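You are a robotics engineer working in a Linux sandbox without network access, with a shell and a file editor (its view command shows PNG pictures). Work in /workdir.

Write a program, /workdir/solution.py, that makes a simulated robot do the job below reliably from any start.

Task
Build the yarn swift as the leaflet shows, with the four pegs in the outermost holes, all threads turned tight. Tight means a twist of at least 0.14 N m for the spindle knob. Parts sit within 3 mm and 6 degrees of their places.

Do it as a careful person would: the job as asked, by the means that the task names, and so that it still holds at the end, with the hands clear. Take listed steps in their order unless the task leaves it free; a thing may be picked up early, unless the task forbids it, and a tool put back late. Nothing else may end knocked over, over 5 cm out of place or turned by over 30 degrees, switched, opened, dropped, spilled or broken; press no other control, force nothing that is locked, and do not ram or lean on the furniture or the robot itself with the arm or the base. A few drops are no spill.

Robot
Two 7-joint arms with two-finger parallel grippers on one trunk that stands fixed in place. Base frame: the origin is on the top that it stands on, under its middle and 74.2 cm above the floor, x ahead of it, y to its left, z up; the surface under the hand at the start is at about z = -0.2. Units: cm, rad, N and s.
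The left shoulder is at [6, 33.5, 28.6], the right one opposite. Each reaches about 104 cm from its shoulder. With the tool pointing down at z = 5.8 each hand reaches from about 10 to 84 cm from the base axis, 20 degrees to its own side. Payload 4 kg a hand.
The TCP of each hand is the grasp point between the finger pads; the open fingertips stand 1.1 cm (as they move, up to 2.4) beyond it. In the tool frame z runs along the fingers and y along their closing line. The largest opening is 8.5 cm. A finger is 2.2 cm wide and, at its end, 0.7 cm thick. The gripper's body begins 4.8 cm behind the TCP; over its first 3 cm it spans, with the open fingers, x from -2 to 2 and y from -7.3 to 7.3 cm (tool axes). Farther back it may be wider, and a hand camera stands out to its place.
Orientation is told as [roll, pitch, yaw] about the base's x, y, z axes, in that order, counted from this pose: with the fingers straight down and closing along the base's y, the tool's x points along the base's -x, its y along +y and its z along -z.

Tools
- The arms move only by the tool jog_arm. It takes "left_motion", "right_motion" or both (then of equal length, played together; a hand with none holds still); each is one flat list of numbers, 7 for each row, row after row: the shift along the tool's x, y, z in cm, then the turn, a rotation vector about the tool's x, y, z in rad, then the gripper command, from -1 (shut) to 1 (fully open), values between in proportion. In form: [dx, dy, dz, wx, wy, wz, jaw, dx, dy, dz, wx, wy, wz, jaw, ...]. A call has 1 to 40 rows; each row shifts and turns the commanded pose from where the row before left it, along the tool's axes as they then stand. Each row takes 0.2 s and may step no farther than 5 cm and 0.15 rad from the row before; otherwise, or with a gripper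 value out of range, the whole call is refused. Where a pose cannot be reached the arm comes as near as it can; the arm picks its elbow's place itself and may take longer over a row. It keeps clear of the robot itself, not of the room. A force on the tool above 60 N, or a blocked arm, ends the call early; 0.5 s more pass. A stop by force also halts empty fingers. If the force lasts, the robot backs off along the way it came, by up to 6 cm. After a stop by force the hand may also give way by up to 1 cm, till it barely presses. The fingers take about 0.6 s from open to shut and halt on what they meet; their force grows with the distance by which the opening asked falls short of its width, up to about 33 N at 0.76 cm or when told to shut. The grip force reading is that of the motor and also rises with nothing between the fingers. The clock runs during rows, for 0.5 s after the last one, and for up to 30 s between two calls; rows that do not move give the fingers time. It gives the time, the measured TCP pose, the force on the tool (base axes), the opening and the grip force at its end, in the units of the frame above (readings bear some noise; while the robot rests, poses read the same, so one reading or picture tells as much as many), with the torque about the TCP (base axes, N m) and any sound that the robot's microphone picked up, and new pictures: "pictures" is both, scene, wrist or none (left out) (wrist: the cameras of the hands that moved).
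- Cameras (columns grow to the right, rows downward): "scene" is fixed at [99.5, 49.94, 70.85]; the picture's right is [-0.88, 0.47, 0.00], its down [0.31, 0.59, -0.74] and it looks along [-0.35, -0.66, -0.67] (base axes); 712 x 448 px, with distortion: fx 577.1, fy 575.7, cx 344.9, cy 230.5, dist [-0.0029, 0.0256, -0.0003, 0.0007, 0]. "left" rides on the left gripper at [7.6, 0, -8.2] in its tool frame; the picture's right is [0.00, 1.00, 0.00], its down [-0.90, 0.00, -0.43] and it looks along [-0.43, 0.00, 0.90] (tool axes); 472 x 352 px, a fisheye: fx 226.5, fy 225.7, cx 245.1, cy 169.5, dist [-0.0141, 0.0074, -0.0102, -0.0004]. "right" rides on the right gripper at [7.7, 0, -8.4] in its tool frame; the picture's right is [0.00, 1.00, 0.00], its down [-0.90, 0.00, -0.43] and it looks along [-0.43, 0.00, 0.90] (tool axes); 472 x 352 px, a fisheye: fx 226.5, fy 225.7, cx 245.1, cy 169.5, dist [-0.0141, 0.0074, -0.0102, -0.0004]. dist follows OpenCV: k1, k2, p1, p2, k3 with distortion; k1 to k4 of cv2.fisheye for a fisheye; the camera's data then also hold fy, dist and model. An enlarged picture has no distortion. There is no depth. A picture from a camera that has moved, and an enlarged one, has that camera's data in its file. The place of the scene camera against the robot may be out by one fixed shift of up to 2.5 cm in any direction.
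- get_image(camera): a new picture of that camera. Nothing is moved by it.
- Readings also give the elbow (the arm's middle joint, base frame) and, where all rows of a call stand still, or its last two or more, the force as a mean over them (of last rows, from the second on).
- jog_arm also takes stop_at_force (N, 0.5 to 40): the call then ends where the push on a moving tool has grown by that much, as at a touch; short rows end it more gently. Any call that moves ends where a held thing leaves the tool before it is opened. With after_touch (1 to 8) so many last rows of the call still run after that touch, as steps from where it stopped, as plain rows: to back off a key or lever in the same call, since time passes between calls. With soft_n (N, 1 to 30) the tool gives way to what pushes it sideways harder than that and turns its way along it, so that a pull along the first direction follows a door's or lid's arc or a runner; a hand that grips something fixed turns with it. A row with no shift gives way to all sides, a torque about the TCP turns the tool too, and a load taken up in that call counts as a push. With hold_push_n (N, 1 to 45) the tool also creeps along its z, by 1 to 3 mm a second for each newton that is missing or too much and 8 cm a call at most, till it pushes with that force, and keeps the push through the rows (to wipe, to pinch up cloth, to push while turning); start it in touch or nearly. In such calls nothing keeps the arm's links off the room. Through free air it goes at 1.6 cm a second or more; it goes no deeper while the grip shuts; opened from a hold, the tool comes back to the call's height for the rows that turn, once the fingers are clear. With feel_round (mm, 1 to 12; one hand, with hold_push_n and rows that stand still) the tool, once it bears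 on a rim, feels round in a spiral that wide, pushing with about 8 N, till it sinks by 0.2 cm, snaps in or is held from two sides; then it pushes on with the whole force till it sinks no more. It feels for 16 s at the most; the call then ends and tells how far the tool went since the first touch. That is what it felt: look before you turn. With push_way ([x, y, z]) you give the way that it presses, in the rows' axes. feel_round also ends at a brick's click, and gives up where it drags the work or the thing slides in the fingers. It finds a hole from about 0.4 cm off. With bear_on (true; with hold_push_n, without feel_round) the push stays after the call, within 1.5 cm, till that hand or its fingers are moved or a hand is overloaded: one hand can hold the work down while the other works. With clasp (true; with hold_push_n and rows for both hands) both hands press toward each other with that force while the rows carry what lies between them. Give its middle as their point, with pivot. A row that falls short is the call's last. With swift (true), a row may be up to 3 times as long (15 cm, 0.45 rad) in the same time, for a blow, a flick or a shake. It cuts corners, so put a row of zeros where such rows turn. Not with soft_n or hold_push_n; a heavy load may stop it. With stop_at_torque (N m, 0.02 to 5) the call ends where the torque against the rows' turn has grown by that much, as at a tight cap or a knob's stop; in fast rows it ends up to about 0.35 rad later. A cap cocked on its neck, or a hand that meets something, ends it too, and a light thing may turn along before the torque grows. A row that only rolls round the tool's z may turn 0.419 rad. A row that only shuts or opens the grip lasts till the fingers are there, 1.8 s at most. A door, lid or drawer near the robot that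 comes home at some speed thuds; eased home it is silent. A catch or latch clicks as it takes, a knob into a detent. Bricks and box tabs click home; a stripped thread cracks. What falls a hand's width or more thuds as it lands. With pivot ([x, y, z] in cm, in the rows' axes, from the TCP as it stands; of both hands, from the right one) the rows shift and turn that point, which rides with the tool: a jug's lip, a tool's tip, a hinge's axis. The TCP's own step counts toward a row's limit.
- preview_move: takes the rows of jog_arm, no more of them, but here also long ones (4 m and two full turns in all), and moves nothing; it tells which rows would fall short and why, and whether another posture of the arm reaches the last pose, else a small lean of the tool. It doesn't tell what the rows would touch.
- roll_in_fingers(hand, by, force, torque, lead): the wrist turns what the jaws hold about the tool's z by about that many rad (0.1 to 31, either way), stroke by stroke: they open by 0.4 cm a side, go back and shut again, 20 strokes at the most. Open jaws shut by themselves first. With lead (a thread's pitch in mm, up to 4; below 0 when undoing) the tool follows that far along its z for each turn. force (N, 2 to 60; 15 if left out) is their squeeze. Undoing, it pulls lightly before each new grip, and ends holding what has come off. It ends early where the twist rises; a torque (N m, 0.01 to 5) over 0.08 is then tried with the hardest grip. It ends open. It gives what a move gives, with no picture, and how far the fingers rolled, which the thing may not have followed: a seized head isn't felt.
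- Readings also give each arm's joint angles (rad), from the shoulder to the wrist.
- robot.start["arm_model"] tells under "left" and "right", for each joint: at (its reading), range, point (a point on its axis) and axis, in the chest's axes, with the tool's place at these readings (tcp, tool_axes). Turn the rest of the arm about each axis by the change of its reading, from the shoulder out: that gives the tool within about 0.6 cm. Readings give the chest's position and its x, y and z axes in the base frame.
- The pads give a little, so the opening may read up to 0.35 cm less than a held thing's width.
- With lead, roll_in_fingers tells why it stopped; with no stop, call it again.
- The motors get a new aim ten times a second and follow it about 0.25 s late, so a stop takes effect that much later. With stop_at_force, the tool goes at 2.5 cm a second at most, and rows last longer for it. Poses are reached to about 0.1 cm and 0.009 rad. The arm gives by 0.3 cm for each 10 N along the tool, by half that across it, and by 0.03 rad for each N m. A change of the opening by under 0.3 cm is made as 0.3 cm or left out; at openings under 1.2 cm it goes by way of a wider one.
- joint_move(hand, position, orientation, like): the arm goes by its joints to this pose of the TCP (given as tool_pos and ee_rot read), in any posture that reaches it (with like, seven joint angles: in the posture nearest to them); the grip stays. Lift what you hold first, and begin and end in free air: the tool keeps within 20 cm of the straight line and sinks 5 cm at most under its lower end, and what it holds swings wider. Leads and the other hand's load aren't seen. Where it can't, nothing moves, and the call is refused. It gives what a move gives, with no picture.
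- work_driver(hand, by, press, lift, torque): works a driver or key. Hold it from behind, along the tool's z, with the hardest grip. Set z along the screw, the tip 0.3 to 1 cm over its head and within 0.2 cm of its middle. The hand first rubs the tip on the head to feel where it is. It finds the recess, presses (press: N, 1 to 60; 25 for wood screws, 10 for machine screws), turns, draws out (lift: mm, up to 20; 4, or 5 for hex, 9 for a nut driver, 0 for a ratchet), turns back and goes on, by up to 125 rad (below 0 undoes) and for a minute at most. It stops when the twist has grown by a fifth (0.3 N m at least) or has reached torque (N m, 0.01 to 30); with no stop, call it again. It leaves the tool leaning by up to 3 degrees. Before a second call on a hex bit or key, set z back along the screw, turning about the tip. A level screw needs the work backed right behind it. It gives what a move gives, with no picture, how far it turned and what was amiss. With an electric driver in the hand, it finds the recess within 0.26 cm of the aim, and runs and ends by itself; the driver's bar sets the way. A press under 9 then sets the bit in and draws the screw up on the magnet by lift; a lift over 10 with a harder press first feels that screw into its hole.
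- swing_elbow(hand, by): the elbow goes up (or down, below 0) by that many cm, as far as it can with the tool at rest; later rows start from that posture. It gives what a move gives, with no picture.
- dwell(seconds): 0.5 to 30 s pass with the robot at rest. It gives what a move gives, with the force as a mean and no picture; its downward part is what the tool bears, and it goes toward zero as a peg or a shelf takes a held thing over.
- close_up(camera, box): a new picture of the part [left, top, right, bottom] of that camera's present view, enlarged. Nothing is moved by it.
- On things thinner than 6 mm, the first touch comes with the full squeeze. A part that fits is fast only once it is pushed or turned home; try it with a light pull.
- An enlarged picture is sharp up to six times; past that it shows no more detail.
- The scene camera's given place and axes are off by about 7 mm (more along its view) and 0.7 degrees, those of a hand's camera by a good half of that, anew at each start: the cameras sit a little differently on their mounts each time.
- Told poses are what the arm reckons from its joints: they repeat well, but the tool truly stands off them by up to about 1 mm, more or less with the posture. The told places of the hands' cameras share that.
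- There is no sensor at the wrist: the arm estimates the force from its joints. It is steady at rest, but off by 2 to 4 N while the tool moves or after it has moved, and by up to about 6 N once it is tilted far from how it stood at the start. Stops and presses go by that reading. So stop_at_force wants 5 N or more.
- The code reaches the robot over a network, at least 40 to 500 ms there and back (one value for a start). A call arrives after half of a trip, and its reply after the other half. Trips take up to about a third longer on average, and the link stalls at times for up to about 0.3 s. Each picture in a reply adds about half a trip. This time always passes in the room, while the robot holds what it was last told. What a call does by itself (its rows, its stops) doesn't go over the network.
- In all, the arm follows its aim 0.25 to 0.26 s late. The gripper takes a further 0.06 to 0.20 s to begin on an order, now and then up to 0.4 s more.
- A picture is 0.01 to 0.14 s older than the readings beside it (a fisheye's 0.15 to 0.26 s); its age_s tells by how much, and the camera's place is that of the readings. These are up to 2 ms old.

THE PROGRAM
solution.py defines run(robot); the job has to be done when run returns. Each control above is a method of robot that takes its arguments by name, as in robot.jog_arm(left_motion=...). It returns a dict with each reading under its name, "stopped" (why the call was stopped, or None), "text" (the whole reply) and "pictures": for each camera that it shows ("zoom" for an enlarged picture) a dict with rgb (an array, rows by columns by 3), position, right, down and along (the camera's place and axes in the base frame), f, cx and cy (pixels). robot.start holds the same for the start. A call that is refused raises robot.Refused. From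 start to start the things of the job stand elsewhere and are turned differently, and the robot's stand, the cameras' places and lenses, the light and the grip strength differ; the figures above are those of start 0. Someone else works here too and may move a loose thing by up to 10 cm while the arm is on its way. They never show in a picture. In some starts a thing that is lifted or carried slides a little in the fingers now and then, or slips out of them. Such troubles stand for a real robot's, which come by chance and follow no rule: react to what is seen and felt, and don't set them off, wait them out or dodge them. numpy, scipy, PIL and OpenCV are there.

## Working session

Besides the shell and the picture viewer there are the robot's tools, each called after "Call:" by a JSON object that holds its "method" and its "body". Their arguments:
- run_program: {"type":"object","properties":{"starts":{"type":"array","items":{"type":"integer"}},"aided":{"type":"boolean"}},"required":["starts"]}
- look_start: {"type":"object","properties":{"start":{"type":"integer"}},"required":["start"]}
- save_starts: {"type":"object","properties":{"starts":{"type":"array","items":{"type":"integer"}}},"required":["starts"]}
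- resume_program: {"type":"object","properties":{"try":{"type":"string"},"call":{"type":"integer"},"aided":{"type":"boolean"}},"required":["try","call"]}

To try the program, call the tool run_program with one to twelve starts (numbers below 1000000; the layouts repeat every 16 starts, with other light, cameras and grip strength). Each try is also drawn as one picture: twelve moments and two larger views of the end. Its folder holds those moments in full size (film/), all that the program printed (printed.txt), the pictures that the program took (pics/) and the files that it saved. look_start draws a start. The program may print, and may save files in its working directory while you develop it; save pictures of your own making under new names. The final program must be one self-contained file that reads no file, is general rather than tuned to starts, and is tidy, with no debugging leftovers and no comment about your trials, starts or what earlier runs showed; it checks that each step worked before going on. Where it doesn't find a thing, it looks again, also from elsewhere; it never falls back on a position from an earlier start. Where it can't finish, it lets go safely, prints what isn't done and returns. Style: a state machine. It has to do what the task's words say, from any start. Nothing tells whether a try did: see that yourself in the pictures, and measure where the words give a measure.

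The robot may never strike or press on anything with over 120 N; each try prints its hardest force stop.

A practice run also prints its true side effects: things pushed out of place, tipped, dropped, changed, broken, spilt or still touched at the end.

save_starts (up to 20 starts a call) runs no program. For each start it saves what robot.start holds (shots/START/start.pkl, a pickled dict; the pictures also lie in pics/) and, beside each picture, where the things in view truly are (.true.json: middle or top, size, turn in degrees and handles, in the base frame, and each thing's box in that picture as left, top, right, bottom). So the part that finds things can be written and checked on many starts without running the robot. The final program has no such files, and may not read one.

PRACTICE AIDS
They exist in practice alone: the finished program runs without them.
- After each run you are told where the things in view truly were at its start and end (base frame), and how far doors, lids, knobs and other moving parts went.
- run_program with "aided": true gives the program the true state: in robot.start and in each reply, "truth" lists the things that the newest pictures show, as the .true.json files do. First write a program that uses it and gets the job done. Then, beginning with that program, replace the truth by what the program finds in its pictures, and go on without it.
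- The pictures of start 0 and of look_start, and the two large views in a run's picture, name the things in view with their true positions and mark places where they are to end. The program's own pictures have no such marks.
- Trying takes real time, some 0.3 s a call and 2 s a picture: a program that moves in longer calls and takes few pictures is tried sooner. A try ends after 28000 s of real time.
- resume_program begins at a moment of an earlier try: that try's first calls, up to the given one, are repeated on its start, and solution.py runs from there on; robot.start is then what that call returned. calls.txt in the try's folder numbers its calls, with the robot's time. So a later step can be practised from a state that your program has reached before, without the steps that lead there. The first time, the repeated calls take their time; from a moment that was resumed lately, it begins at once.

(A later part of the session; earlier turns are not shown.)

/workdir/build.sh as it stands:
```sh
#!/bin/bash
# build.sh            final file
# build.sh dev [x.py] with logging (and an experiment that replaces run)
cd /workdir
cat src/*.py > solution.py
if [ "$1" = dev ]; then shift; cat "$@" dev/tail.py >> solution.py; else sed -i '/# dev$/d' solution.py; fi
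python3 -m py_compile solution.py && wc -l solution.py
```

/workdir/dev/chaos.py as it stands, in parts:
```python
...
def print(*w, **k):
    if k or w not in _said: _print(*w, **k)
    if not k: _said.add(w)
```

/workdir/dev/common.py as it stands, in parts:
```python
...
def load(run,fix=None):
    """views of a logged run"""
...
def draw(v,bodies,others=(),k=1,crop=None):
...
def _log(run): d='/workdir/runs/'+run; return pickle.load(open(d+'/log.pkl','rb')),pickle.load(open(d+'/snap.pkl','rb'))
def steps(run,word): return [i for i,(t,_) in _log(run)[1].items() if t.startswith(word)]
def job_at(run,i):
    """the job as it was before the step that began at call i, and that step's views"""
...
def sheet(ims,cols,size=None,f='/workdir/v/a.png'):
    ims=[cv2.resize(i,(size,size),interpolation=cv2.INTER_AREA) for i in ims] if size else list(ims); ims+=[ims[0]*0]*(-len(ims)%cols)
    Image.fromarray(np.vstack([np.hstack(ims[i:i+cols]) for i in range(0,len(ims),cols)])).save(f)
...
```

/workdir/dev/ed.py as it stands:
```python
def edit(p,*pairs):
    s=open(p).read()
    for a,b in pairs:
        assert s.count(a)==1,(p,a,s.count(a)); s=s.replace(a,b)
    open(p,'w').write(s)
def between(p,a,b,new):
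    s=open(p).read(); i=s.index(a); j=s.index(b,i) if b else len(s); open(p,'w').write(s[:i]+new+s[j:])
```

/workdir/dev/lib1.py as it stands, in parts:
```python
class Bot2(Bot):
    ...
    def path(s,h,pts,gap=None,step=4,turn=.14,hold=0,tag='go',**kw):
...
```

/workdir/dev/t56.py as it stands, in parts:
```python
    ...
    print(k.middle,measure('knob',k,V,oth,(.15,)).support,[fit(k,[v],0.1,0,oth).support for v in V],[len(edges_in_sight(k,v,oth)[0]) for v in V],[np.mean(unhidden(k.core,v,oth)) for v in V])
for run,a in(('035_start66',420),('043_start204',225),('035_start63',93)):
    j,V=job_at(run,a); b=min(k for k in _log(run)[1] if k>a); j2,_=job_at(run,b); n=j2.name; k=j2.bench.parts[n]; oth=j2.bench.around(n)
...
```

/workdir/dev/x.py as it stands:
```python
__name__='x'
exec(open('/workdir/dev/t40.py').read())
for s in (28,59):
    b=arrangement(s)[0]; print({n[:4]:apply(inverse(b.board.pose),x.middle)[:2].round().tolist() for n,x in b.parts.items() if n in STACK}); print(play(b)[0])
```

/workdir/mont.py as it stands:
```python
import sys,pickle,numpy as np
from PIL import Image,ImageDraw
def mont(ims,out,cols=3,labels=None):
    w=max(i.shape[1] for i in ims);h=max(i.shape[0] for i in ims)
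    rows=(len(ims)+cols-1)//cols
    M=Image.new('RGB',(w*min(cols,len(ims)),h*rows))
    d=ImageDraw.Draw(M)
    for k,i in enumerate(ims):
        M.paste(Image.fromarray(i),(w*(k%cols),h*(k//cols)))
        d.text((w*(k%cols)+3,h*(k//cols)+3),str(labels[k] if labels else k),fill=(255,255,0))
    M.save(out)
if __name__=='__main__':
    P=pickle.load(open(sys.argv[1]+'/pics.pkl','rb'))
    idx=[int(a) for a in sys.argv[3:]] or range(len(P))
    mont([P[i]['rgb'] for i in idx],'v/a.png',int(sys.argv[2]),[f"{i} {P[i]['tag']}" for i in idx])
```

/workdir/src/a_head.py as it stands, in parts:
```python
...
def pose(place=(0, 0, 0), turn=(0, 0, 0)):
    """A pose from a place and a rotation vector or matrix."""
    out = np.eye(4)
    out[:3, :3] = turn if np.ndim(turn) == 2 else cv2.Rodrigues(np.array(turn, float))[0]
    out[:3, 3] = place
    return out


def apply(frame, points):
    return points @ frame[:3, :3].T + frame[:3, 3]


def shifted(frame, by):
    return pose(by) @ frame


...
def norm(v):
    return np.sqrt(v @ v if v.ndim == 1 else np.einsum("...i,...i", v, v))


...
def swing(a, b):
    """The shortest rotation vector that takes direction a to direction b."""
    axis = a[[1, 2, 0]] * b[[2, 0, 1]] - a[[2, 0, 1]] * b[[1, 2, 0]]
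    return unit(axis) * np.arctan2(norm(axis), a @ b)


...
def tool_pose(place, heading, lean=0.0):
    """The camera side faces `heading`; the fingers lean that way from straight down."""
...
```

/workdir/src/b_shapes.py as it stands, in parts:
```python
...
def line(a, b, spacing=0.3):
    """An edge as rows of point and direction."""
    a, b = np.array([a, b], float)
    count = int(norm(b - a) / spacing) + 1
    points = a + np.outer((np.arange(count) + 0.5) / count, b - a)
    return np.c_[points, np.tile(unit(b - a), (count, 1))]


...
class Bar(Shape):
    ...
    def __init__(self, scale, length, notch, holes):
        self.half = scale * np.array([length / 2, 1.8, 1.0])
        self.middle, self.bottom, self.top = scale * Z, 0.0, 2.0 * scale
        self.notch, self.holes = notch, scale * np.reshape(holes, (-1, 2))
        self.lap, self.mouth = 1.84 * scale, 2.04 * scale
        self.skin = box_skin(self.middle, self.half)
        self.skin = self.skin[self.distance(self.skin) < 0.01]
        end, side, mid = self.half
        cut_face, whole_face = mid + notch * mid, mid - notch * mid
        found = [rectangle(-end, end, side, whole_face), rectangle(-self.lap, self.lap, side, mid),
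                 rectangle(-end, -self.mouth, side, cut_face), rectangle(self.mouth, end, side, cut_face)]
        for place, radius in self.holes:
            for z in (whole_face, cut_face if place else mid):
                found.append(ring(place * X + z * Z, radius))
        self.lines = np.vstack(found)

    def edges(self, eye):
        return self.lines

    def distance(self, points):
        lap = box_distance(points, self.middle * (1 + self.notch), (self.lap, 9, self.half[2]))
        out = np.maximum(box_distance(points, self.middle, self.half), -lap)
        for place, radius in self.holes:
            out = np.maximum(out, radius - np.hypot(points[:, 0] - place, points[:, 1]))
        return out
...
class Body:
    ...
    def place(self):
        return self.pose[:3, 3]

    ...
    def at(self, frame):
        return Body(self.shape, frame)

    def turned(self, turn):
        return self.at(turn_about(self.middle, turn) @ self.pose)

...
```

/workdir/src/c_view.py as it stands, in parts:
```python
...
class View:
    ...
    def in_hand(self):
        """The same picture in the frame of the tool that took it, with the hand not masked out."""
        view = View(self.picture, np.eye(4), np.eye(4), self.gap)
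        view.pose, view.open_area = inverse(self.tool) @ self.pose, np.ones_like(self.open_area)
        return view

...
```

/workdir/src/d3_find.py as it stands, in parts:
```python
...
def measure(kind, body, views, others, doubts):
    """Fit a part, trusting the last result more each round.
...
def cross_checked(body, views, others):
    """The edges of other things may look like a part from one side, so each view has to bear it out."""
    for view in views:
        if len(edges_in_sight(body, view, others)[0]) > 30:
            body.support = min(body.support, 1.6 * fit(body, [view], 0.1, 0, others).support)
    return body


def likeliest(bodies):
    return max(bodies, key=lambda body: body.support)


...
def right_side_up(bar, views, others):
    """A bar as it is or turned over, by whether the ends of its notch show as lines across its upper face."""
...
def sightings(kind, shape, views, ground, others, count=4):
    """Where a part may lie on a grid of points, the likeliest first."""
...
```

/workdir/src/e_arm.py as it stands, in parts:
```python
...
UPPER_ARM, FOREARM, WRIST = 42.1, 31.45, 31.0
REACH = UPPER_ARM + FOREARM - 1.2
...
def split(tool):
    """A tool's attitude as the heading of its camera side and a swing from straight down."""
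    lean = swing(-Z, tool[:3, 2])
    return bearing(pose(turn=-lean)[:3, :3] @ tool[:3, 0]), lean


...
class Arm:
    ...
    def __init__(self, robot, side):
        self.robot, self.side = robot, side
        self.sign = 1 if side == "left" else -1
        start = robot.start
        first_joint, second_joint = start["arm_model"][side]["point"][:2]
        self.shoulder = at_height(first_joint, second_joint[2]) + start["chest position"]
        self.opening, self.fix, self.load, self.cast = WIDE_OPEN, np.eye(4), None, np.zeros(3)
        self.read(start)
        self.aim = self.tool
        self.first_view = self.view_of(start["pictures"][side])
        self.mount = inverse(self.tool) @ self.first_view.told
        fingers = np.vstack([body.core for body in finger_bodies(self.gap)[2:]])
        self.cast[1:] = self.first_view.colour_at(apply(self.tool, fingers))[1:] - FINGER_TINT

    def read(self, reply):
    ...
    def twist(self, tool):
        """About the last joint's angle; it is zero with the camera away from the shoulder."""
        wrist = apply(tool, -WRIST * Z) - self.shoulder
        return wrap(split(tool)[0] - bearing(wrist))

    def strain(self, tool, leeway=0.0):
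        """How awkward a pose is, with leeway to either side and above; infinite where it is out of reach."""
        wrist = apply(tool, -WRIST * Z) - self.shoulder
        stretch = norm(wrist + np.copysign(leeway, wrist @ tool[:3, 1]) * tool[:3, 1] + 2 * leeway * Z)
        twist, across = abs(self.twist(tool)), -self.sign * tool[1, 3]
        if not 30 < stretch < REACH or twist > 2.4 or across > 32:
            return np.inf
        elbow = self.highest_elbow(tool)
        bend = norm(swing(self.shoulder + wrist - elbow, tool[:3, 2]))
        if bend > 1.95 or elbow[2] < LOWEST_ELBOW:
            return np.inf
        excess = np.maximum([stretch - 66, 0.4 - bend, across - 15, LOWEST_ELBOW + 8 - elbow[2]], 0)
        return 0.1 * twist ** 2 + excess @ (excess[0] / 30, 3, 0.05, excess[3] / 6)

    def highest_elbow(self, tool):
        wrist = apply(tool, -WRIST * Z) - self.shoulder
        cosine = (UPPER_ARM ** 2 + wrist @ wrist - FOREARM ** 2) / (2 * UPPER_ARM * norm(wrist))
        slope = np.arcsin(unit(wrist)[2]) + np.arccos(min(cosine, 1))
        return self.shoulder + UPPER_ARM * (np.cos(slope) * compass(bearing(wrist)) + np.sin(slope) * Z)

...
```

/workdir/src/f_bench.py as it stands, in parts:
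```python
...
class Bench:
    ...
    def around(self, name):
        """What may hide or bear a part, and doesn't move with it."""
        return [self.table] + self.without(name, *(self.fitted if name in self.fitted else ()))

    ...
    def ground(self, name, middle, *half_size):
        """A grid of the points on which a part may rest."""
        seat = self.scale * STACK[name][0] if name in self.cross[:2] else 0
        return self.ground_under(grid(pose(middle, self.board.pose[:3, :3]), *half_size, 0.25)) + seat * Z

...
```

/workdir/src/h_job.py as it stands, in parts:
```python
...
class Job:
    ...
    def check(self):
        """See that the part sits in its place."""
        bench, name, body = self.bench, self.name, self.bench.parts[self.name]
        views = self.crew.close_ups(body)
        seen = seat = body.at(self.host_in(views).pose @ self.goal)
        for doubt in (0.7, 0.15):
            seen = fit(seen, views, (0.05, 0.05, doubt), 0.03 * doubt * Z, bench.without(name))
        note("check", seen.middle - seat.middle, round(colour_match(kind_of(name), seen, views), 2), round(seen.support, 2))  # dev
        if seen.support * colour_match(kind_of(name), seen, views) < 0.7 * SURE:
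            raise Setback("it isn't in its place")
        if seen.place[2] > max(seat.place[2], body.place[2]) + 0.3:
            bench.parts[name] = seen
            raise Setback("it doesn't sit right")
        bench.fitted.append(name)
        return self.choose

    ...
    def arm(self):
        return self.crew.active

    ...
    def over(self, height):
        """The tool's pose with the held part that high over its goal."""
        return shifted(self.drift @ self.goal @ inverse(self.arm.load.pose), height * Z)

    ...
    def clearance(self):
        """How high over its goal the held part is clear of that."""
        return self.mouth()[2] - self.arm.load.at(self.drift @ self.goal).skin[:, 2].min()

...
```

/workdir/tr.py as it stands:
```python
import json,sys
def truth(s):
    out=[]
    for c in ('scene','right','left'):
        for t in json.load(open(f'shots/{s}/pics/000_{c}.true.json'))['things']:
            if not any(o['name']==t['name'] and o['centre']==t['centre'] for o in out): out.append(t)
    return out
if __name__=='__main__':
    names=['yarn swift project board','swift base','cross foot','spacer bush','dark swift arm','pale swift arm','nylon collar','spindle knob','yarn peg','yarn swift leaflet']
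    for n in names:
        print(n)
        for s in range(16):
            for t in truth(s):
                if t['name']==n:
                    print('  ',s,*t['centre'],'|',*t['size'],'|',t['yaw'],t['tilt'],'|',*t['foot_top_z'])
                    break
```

```bash
cd /workdir && cat > dev/t57.py <<'EOF'
exec(open('/workdir/dev/common.py').read())
run='048_start69'; ims=[]
j,V=job_at(run,217); j2,_=job_at(run,232); k=j2.bench.parts['dark arm']; oth=j2.bench.around('dark arm')
for b in (k,k.turned(np.pi*k.pose[:3,0])):
    for dz in (0,.35):
        m=measure('dark arm',b.at(shifted(b.pose,dz*Z)),V[-2:],oth,(.3,.15)); print(m.middle,m.pose[:3,2],m.support)
ims+=[draw(v,[k],oth) for v in V[-2:]]
j,V=job_at(run,239); ims.append(draw(V[0].in_hand(),[j.arm.load]))
j,V=job_at(run,250); ims.append(draw(V[0].in_hand(),[j.arm.load]))
sheet(ims,2,600)
EOF
python3 dev/t57.py
```

```text
[ 54.107 -10.709   1.952] [ 0.986 -0.001 -0.167] 0.30913725970591066
[ 54.346 -10.036   1.857] [ 1.    -0.    -0.019] 0.3469488222740427
[ 54.106 -10.429   1.908] [-0.986  0.001  0.165] 0.2583533374484433
[ 54.109 -10.719   1.945] [-0.986  0.001  0.167] 0.276265451778089
```

View /workdir/v/a.png

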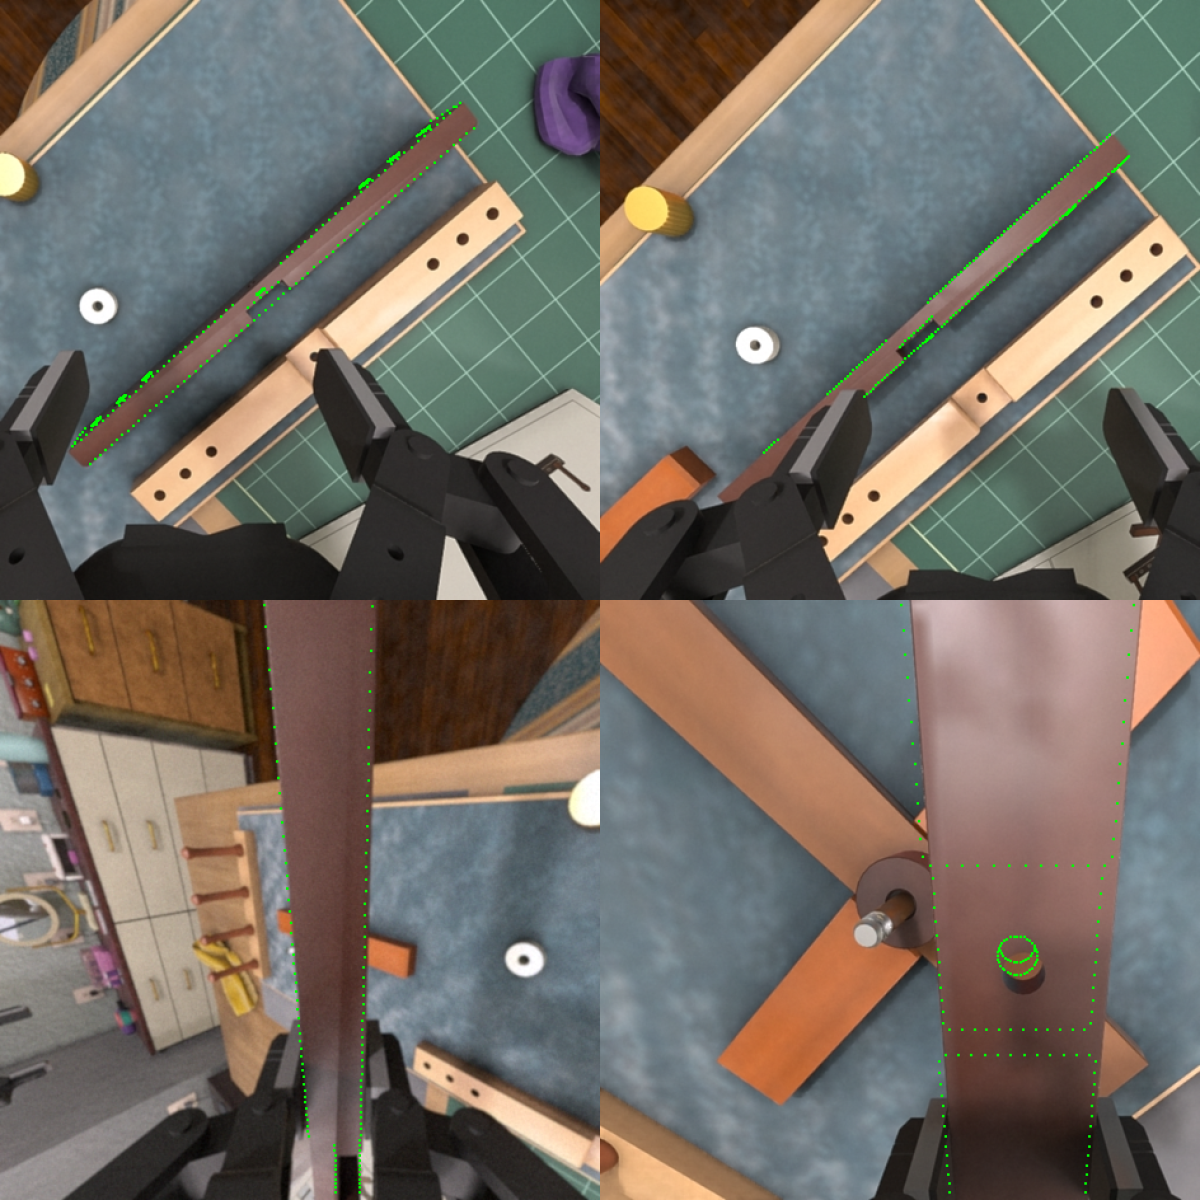

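```bash
cd /workdir && python3 - <<'EOF'
import sys; sys.path.insert(0,'dev')
from ed import edit
edit('src/b_shapes.py',
('''        self.lines = np.vstack(found)

    def edges(self, eye):
        return self.lines

    def distance(self, points):
        lap =''','''        self.lines = np.vstack(found)
        for (x, z), sign, y in product(((end, whole_face), (self.lap, mid)), (-1, 1), (-side, side)):
            found.append(line((sign * x, y, z), (sign * x, y, cut_face), 0.1))
        self.lines_from_side = np.vstack(found)

    def edges(self, eye):
        return self.lines_from_side if abs(eye[1]) > 1.5 * abs(eye[2]) else self.lines

    def distance(self, points):
        lap ='''))
edit('src/h_job.py',
('''        if seen.place[2] > max(seat.place[2], body.place[2]) + 0.3:
''','''        if not seat.place[2] - 0.5 < seen.place[2] < max(seat.place[2], body.place[2]) + 0.3:
'''))
EOF
cat > dev/t58.py <<'EOF'
exec(open('/workdir/dev/common.py').read())
ims=[]; note=lambda*a:0
for run,n in(('048_start69','dark arm'),('048_start75','dark arm'),('048_start66','pale arm'),('048_start67','pale arm')):
    S=_log(run)[1]; h=steps(run,'hand_over '+n)[0]; a=max(i for i in steps(run,'choose') if i<h); b=min(k for k in S if k>a)
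    j,V=job_at(run,a); j2,_=job_at(run,b); k=j2.bench.parts[n]; oth=j2.bench.around(n)
    for W,guess in ((V[2:4],j.bench.parts[n]),(V[-2:],k)):
        r=guess.shape.half.max()+5
        f=[measure(n,guess,W,oth,(.5,))]+sightings(n,guess.shape,W,j.bench.ground(n,guess.middle,r,r),oth,2)[:2]
        f=[cross_checked(measure(n,right_side_up(x,W,oth),W,oth,(.3,.15)),W,oth) for x in f]; m=likeliest(f)
        t=measure(n,m.turned(np.pi*m.pose[:3,0]),W,oth,(.3,.15))
        print(run,np.round([x.support for x in f],2),m.middle,m.pose[:3,2],'twin',round(t.support,2))
    ims.append(draw(W[0],[m],oth))
sheet(ims,2,600)
EOF
python3 dev/t58.py
```

```text
048_start69 [0.13 0.4  0.36] [ 54.141 -10.329   2.047] [-0.986  0.001  0.166] twin 0.27
048_start69 [0.32 0.37 0.33] [ 54.118 -10.326   2.004] [-0.986  0.001  0.165] twin 0.28
048_start75 [0.11 0.31 0.24] [50.262 -5.832  1.775] [-0.978 -0.101  0.184] twin 0.23
048_start75 [0.46 0.47 0.36] [50.518 -5.783  1.734] [-0.995 -0.1    0.01 ] twin 0.36
048_start66 [0.08 0.53 0.32] [ 45.804 -12.474   1.838] [-0.997  0.075  0.003] twin 0.43
048_start66 [0.42 0.53 0.32] [ 45.804 -12.474   1.838] [-0.997  0.075  0.003] twin 0.43
048_start67 [0.1  0.48 0.31] [ 47.061 -10.68    1.646] [-0.987  0.05   0.156] twin 0.31
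048_start67 [0.48 0.49 0.31] [ 47.061 -10.68    1.647] [-0.987  0.05   0.156] twin 0.31
```

View /workdir/v/a.png

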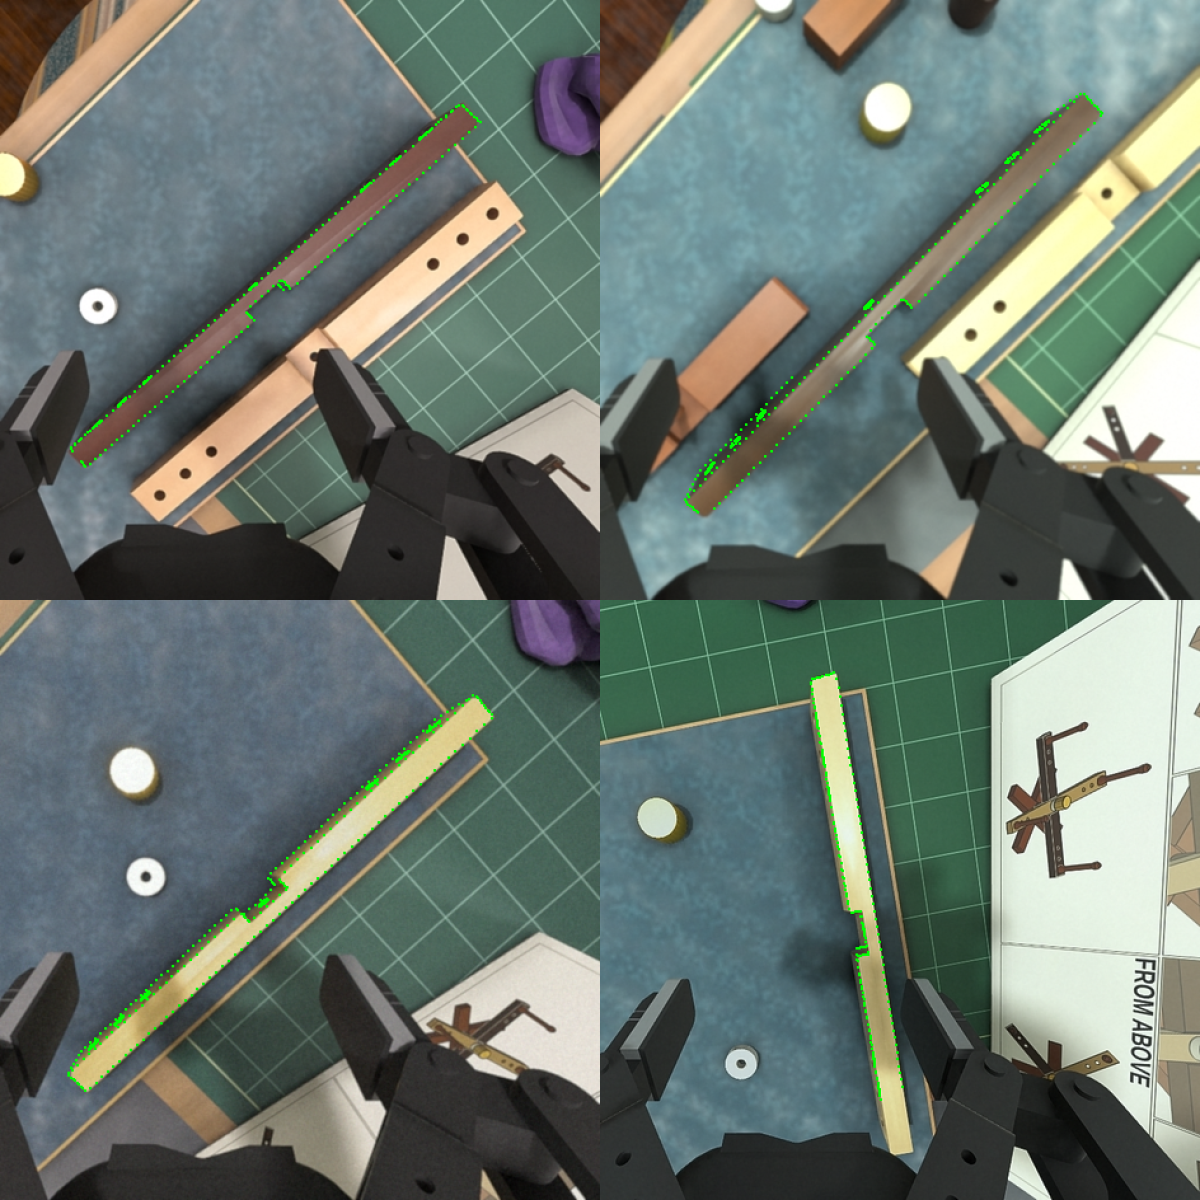

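```bash
cd /workdir && grep -l "slid too far" runs/0*/printed.txt; for f in $(grep -l "slid too far" runs/0[2-4]*/notes.txt); do echo $f; grep -B14 -A3 "slid too far" $f | cut -c1-150 | head -24; done | tail -60; cat runs/037_start204/printed.txt runs/037_start201/printed.txt; ls runs/037_start204/pics | sed -n 100,104p
```

```text
runs/023_start6/printed.txt
runs/037_start201/printed.txt
runs/037_start204/printed.txt
runs/023_start6/notes.txt
host [ 0.02   0.011 -0.065] [-0.     0.    -0.001] 0.54
check [-0.004  0.075  0.034] 1.0 0.57
== 203 choose collar
swift base [59.037 14.011  0.192] -0.1 0.49
swift dark arm [59.075 13.976  0.192] 0.1 0.53
inspect knob [ 73.434 -19.111   1.252] 0.0 -> [ 73.431 -19.12    1.225] 0.01 0.48
plan knob right True 1.6 [ 73.431 -19.12    2.815] [59.037 14.011 10.523]
== 211 reach knob
reach [-0.002  0.01   0.   ] 0.57
== 213 grip knob
== 217 align knob
load [ 0.131  0.047 -0.135] [0.    0.014 0.   ] 0.49
host [-0.006 -0.044 -0.069] [-0.    -0.     0.001] 0.45
tip [-0.017  0.028  0.008] 0.4
SETBACK it has slid too far in the fingers
== 221 recover knob
== 221 lay_down knob
load [-0.08  -0.034  0.028] [0.002 0.003 0.   ] 0.51
== 226 choose knob
swift base [59.056 14.005  0.192] -0.0 0.41
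swift dark arm [59.097 13.965  0.192] 0.0 0.44
inspect knob [ 73.429 -19.109   1.252] 0.0 -> [ 73.446 -19.114   1.274] 0.01 0.48
plan knob right True 1.6 [ 73.446 -19.114   2.815] [59.056 14.005 10.523]
== 234 reach knob
bush: it has slid too far in the fingers
bush: it has slid too far in the fingers
bush: it has slid too far in the fingers
The swift is built.
bush: it has slid too far in the fingers
The swift is built.
160_zoom.png
162_zoom.json
162_zoom.png
167_zoom.json
167_zoom.png
```

```bash
cd /workdir && cat > dev/t59.py <<'EOF'
exec(open('/workdir/dev/common.py').read())
j,_=job_at('043_start204',steps('043_start204','choose')[0]); arm=j.crew.arms[1]; ims=[]
for f in sorted(glob.glob('runs/037_start204/pics/*zoom.json')):
    n=int(f.split('/')[-1][:3])
    if not 105<n<185: continue
    p=json.load(open(f)); cam=pose(p['position'],Rotation.from_matrix(np.column_stack([p[k] for k in('right','down','along')])).as_matrix()); tool=cam@inverse(arm.mount)
    print(n,np.round(p['position'],1),end=' | ')
    im=cv2.resize(np.array(Image.open(f[:-4]+'png').convert('RGB')),(200,200)); cv2.putText(im,str(n),(3,18),0,.6,(255,255,0),2); ims.append(im)
sheet(ims,7)
EOF
python3 dev/t59.py
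```

```text
111 [58.8 28.9 27.1] | 114 [57.1 18.9 27.1] | 117 [77.1 -1.1 23.6] | 119 [72.2 -9.8 23.6] | 134 [67.9  1.9 17. ] | 141 [50.2 21.9 27. ] | 143 [59.9 19.7 27. ] | 145 [60.7  6.3 24.4] | 148 [69.4  1.2 24.4] | 160 [58.8 20.3 21.3] | 162 [58.6 28.2 21.2] | 167 [58.8 24.2 18.3] | 173 [60.4 26.9 23.9] | 175 [54.3 19.  23.8] | 177 [60.5 26.8 27.2] | 179 [54.2 19.  27.2] | 182 [75.6 13.9 19.4] | 184 [68.3  7.1 19.4] | 
```

View /workdir/v/a.png

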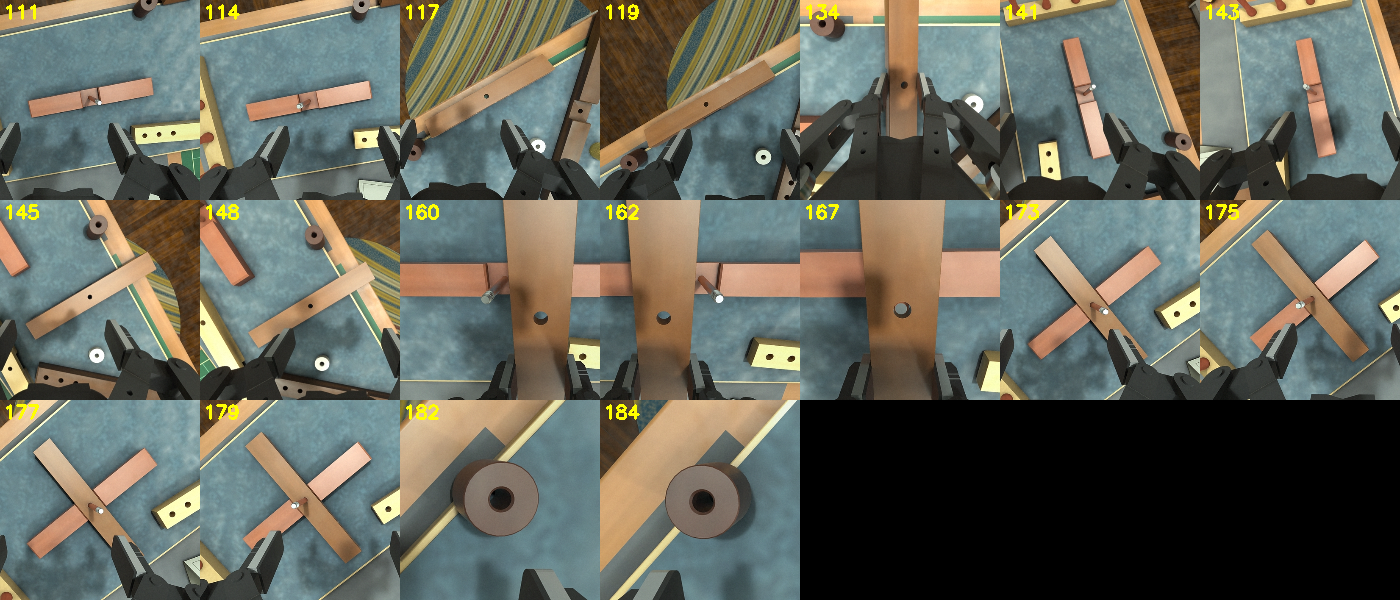

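```bash
cd /workdir && sed -i 's/105<n<185/185<n<250/' dev/t59.py && python3 dev/t59.py; grep -A9 "devise bush" runs/043_start204/notes.txt | cut -c1-150; cat > dev/t60.py <<'EOF'
exec(open('/workdir/dev/common.py').read())
import os
for d in sorted(glob.glob('runs/03[56]*')+glob.glob('runs/04[378]*')):
  run=os.path.basename(d)
  for i in steps(run,'enter'):
    j,_=job_at(run,i); a=j.arm; t=j.over(j.clearance()); w=apply(t,-WRIST*Z)-a.shoulder; e=a.highest_elbow(t); bend=norm(swing(a.shoulder+w-e,t[:3,2]))
    if bend>1.8 or abs(a.twist(t))>2.2 or norm(w)>REACH-1.5: print(run,i,j.name,a.side,np.round([norm(w),a.twist(t),bend,e[2]],2))
EOF
python3 dev/t60.py
```

```text
193 [54.4 20.2 24.2] | 195 [54.3 28.2 24.2] | 197 [58.8 28.9 27.2] | 200 [57.1 19.  27.2] | 202 [54.3 20.3 24.3] | 204 [54.2 28.3 24.3] | 206 [58.9 28.8 27.2] | 208 [57.1 18.9 27.2] | 210 [54.3 20.3 24.3] | 213 [54.2 28.4 24.3] | 215 [56.3 29.7 27.2] | 217 [59.5 20.2 27.1] | 219 [52.8  2.  16.6] | 226 [58.9 28.7 27.2] | 228 [57.1 18.9 27.2] | 230 [56.1  5.6 19.4] | 232 [55.2 -4.4 19.4] | 243 [59.4 22.1 24.2] | 245 [53.6 27.7 24.2] | == 146 devise bush
plan bush 0 left True 1.3 [69.887 11.339  3.413] [54.99  24.711  5.287]
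== 146 reach bush
reach [ 0.099  0.061 -0.   ] 0.43
== 148 grip bush
== 152 align bush
load [-0.074  0.087  0.135] [-0.003 -0.004 -0.002] 0.67
load [-0.078  0.052  0.149] [-0.003 -0.006 -0.002] 0.65
load [-0.059  0.071  0.121] [-0.003 -0.004 -0.002] 0.6
host [ 0.058 -0.005 -0.235] [0.    0.    0.001] 0.63
048_start69 186 bush left [63.74  2.26  1.5  52.35]
```

View /workdir/v/a.png

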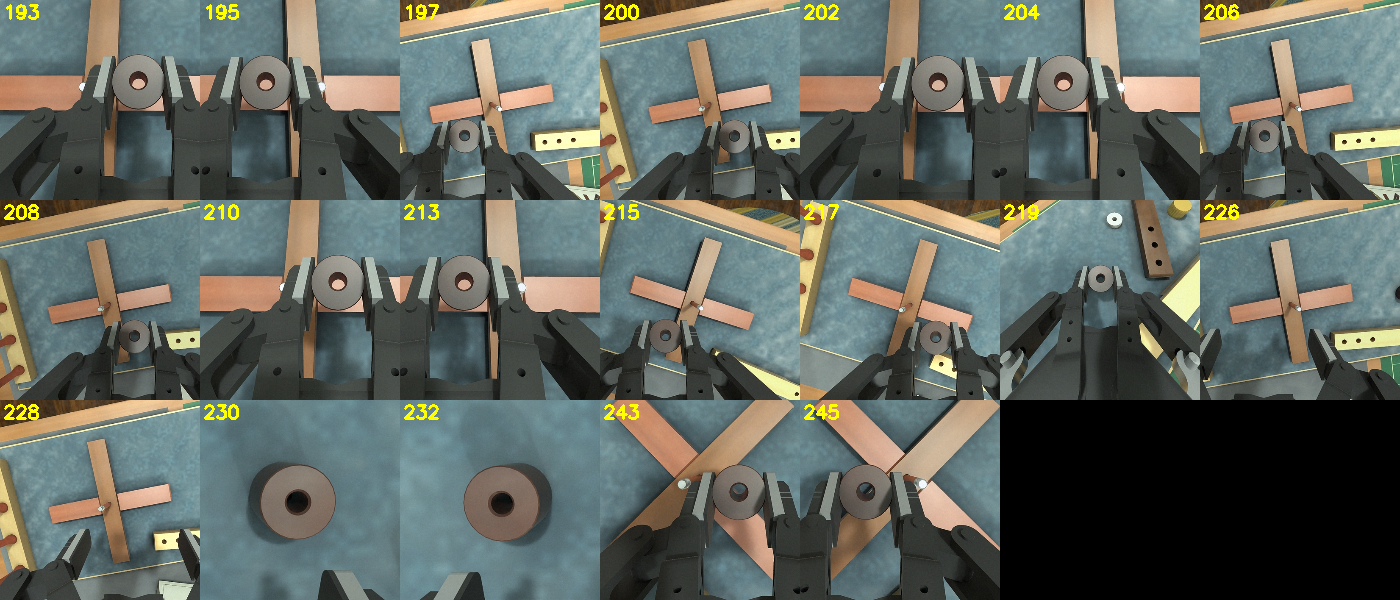

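```bash
cd /workdir && cat >> dev/t59.py <<'EOF'
arm=j.crew.arms[0]
for lean in(.55,.8):
  for z in(5.3,12):
    t=tool_pose((55,24.3,z),0,lean); w=apply(t,-WRIST*Z)-arm.shoulder; print('\n',lean,z,norm(w),arm.strain(t),arm.strain(t,4.),end='')
print(); print(j.robot.start['arm_model']['left']['range'][3])
EOF
python3 dev/t59.py | tail -5; python3 - <<'EOF'
import sys; sys.path.insert(0,'/workdir/dev')
from ed import edit
edit('/workdir/src/e_arm.py',
('''        if not 30 < stretch < REACH or twist''','''        if norm(wrist) < 28 + leeway / 2 or stretch > REACH or twist'''))
EOF
python3 dev/t59.py | tail -5
```

```text
 0.55 5.3 34.07490680752474 0.3151989818243784 0.3151989818243784
 0.55 12 35.32574076229704 0.7840009604887499 0.7840009604887499
 0.8 5.3 28.192014534692877 inf 0.009879187343129637
 0.8 12 28.580966578951575 inf 0.009879187343129637
[0.03491, 2.53073]
 0.55 5.3 34.07490680752474 0.3151989818243784 0.3151989818243784
 0.55 12 35.32574076229704 0.7840009604887499 0.7840009604887499
 0.8 5.3 28.192014534692877 0.009879187343129637 inf
 0.8 12 28.580966578951575 0.009879187343129637 inf
[0.03491, 2.53073]
```

```bash
cd /workdir && export OMP_NUM_THREADS=1 OPENBLAS_NUM_THREADS=1; cat dev/t30.py; python3 dev/t30.py runs/048_*; for s in 66 67 69 75; do grep "^torque" runs/048_start$s/notes.txt | tr -d 'torque\n'; echo; done; ./build.sh dev; (python3 dev/mock.py 3 | grep -v touch | tail -4 &  python3 dev/mock.py 12 | grep -v touch | tail -4; wait)
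```

```text
"""knob torque readings against the true angle still to go; base yaw change"""
exec(open('dev/common.py').read())
import os
for d in sys.argv[1:]:
  run=os.path.basename(d); log=_log(run)[0][1]; out=[]; ang=0; last=None; b0=None
  for i,(n,kw,r,tag) in enumerate(log):
    if not tag.startswith('screw') or 'left_moment' not in r: continue
    T=tdict(r)
    if 'knob' not in T or 'base' not in T: continue
    if n=='jog_arm': h='left' if 'left_motion' in kw else 'right'
    a=T['base']['yaw']-T['knob']['yaw']; ang+=0 if last is None else (a-last+20)%360-20; last=a; b=T['base']['yaw']; b0=b0 or b
    if n=='dwell' and log[i+2][0]=='dwell': out.append((ang,round(r[h+'_moment'][2]-log[i+2][2][h+'_moment'][2],2),round(r[h+'_force'][2]-log[i+2][2][h+'_force'][2]))); g=r[h+'_grip_force']
  if out: print(run,'grip',g,len(out),'base',b-b0,[(round(ang-a),t,f) for a,t,f in out if abs(t)>.07 or ang-a<9])
048_start66 grip 43.7 16 base -2.0 [(1, 0.28, 12), (0, 0.42, 13)]
048_start67 grip 40.0 12 base -1.0 [(0, 0.31, 12), (0, 0.43, 12)]
048_start69 grip 36.1 16 base -2.0 [(1512, 0.08, 14), (426, 0.11, 13), (155, -0.12, 15), (1, 0.23, 13), (0, 0.46, 12)]
048_start75 grip 32.8 13 base -1.0 [(7, 0.16, 14), (3, 0.19, 13), (0, 0.46, 12)]
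 0.04 0.04 0.02 -0.03 0.03 0.04 0.01 0.05 0.02 0.02 0.03 0.03 0.06 0.01 0.28 0.42
 0.0 0.04 0.05 0.0 0.03 0.04 0.03 0.07 0.05 0.01 0.31 0.43
 0.0 0.02 -0.03 0.03 0.06 0.06 0.08 -0.01 0.0 0.02 0.11 0.01 -0.12 0.04 0.23 0.46
 -0.03 0.0 0.02 0.04 0.01 0.04 0.03 0.0 0.04 0.01 0.16 0.19 0.46
2088 solution.py
  MOCK 340 laid knob -0.1 0.0
The swift is built.
real 156 cpu 155 calls 496 from 5222
3 t 814 off: {}
  MOCK 175 laid cross foot -0.1 0.0
The swift is built.
real 173 cpu 172 calls 508 from 5222
12 t 836 off: {}
```

```bash
cd /workdir && rm -rf bak/src_049 && cp -r src bak/src_049 && ./build.sh && grep -n "note(\|# dev\|truth\|open(\|pickle\|globals()" solution.py; awk 'length>130{print FILENAME": "FNR": "length}' solution.py; python3 - <<'EOF'
import ast,re,collections
s=open('/workdir/solution.py').read(); t=ast.parse(s); words=collections.Counter(re.findall(r'\w+',s))
names=set()
for n in ast.walk(t):
    if isinstance(n,(ast.FunctionDef,ast.ClassDef)): names.add(n.name)
    if isinstance(n,ast.Name) and isinstance(n.ctx,ast.Store): names.add(n.id)
    if isinstance(n,ast.Attribute) and isinstance(n.ctx,ast.Store): names.add(n.attr)
    if isinstance(n,ast.alias): names.add(n.asname or n.name)
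print('used once:',[n for n in names if words[n]<2])
print('longest',max(map(len,s.split('\n'))))
EOF
grep -n "28 + leeway\|cross_checked\|lines_from_side\|seat.place\[2\] - 0.5" solution.py
```

```text
2031 solution.py
used once: []
longest 125
213:        self.lines_from_side = np.vstack(found)
216:        return self.lines_from_side if abs(eye[1]) > 1.5 * abs(eye[2]) else self.lines
756:def cross_checked(body, views, others):
881:        if norm(wrist) < 28 + leeway / 2 or stretch > REACH or twist > 2.4 or across > 32:
1530:            body = likeliest(cross_checked(body, views, others) for body in found)
1850:        if not seat.place[2] - 0.5 < seen.place[2] < max(seat.place[2], body.place[2]) + 0.3:
```

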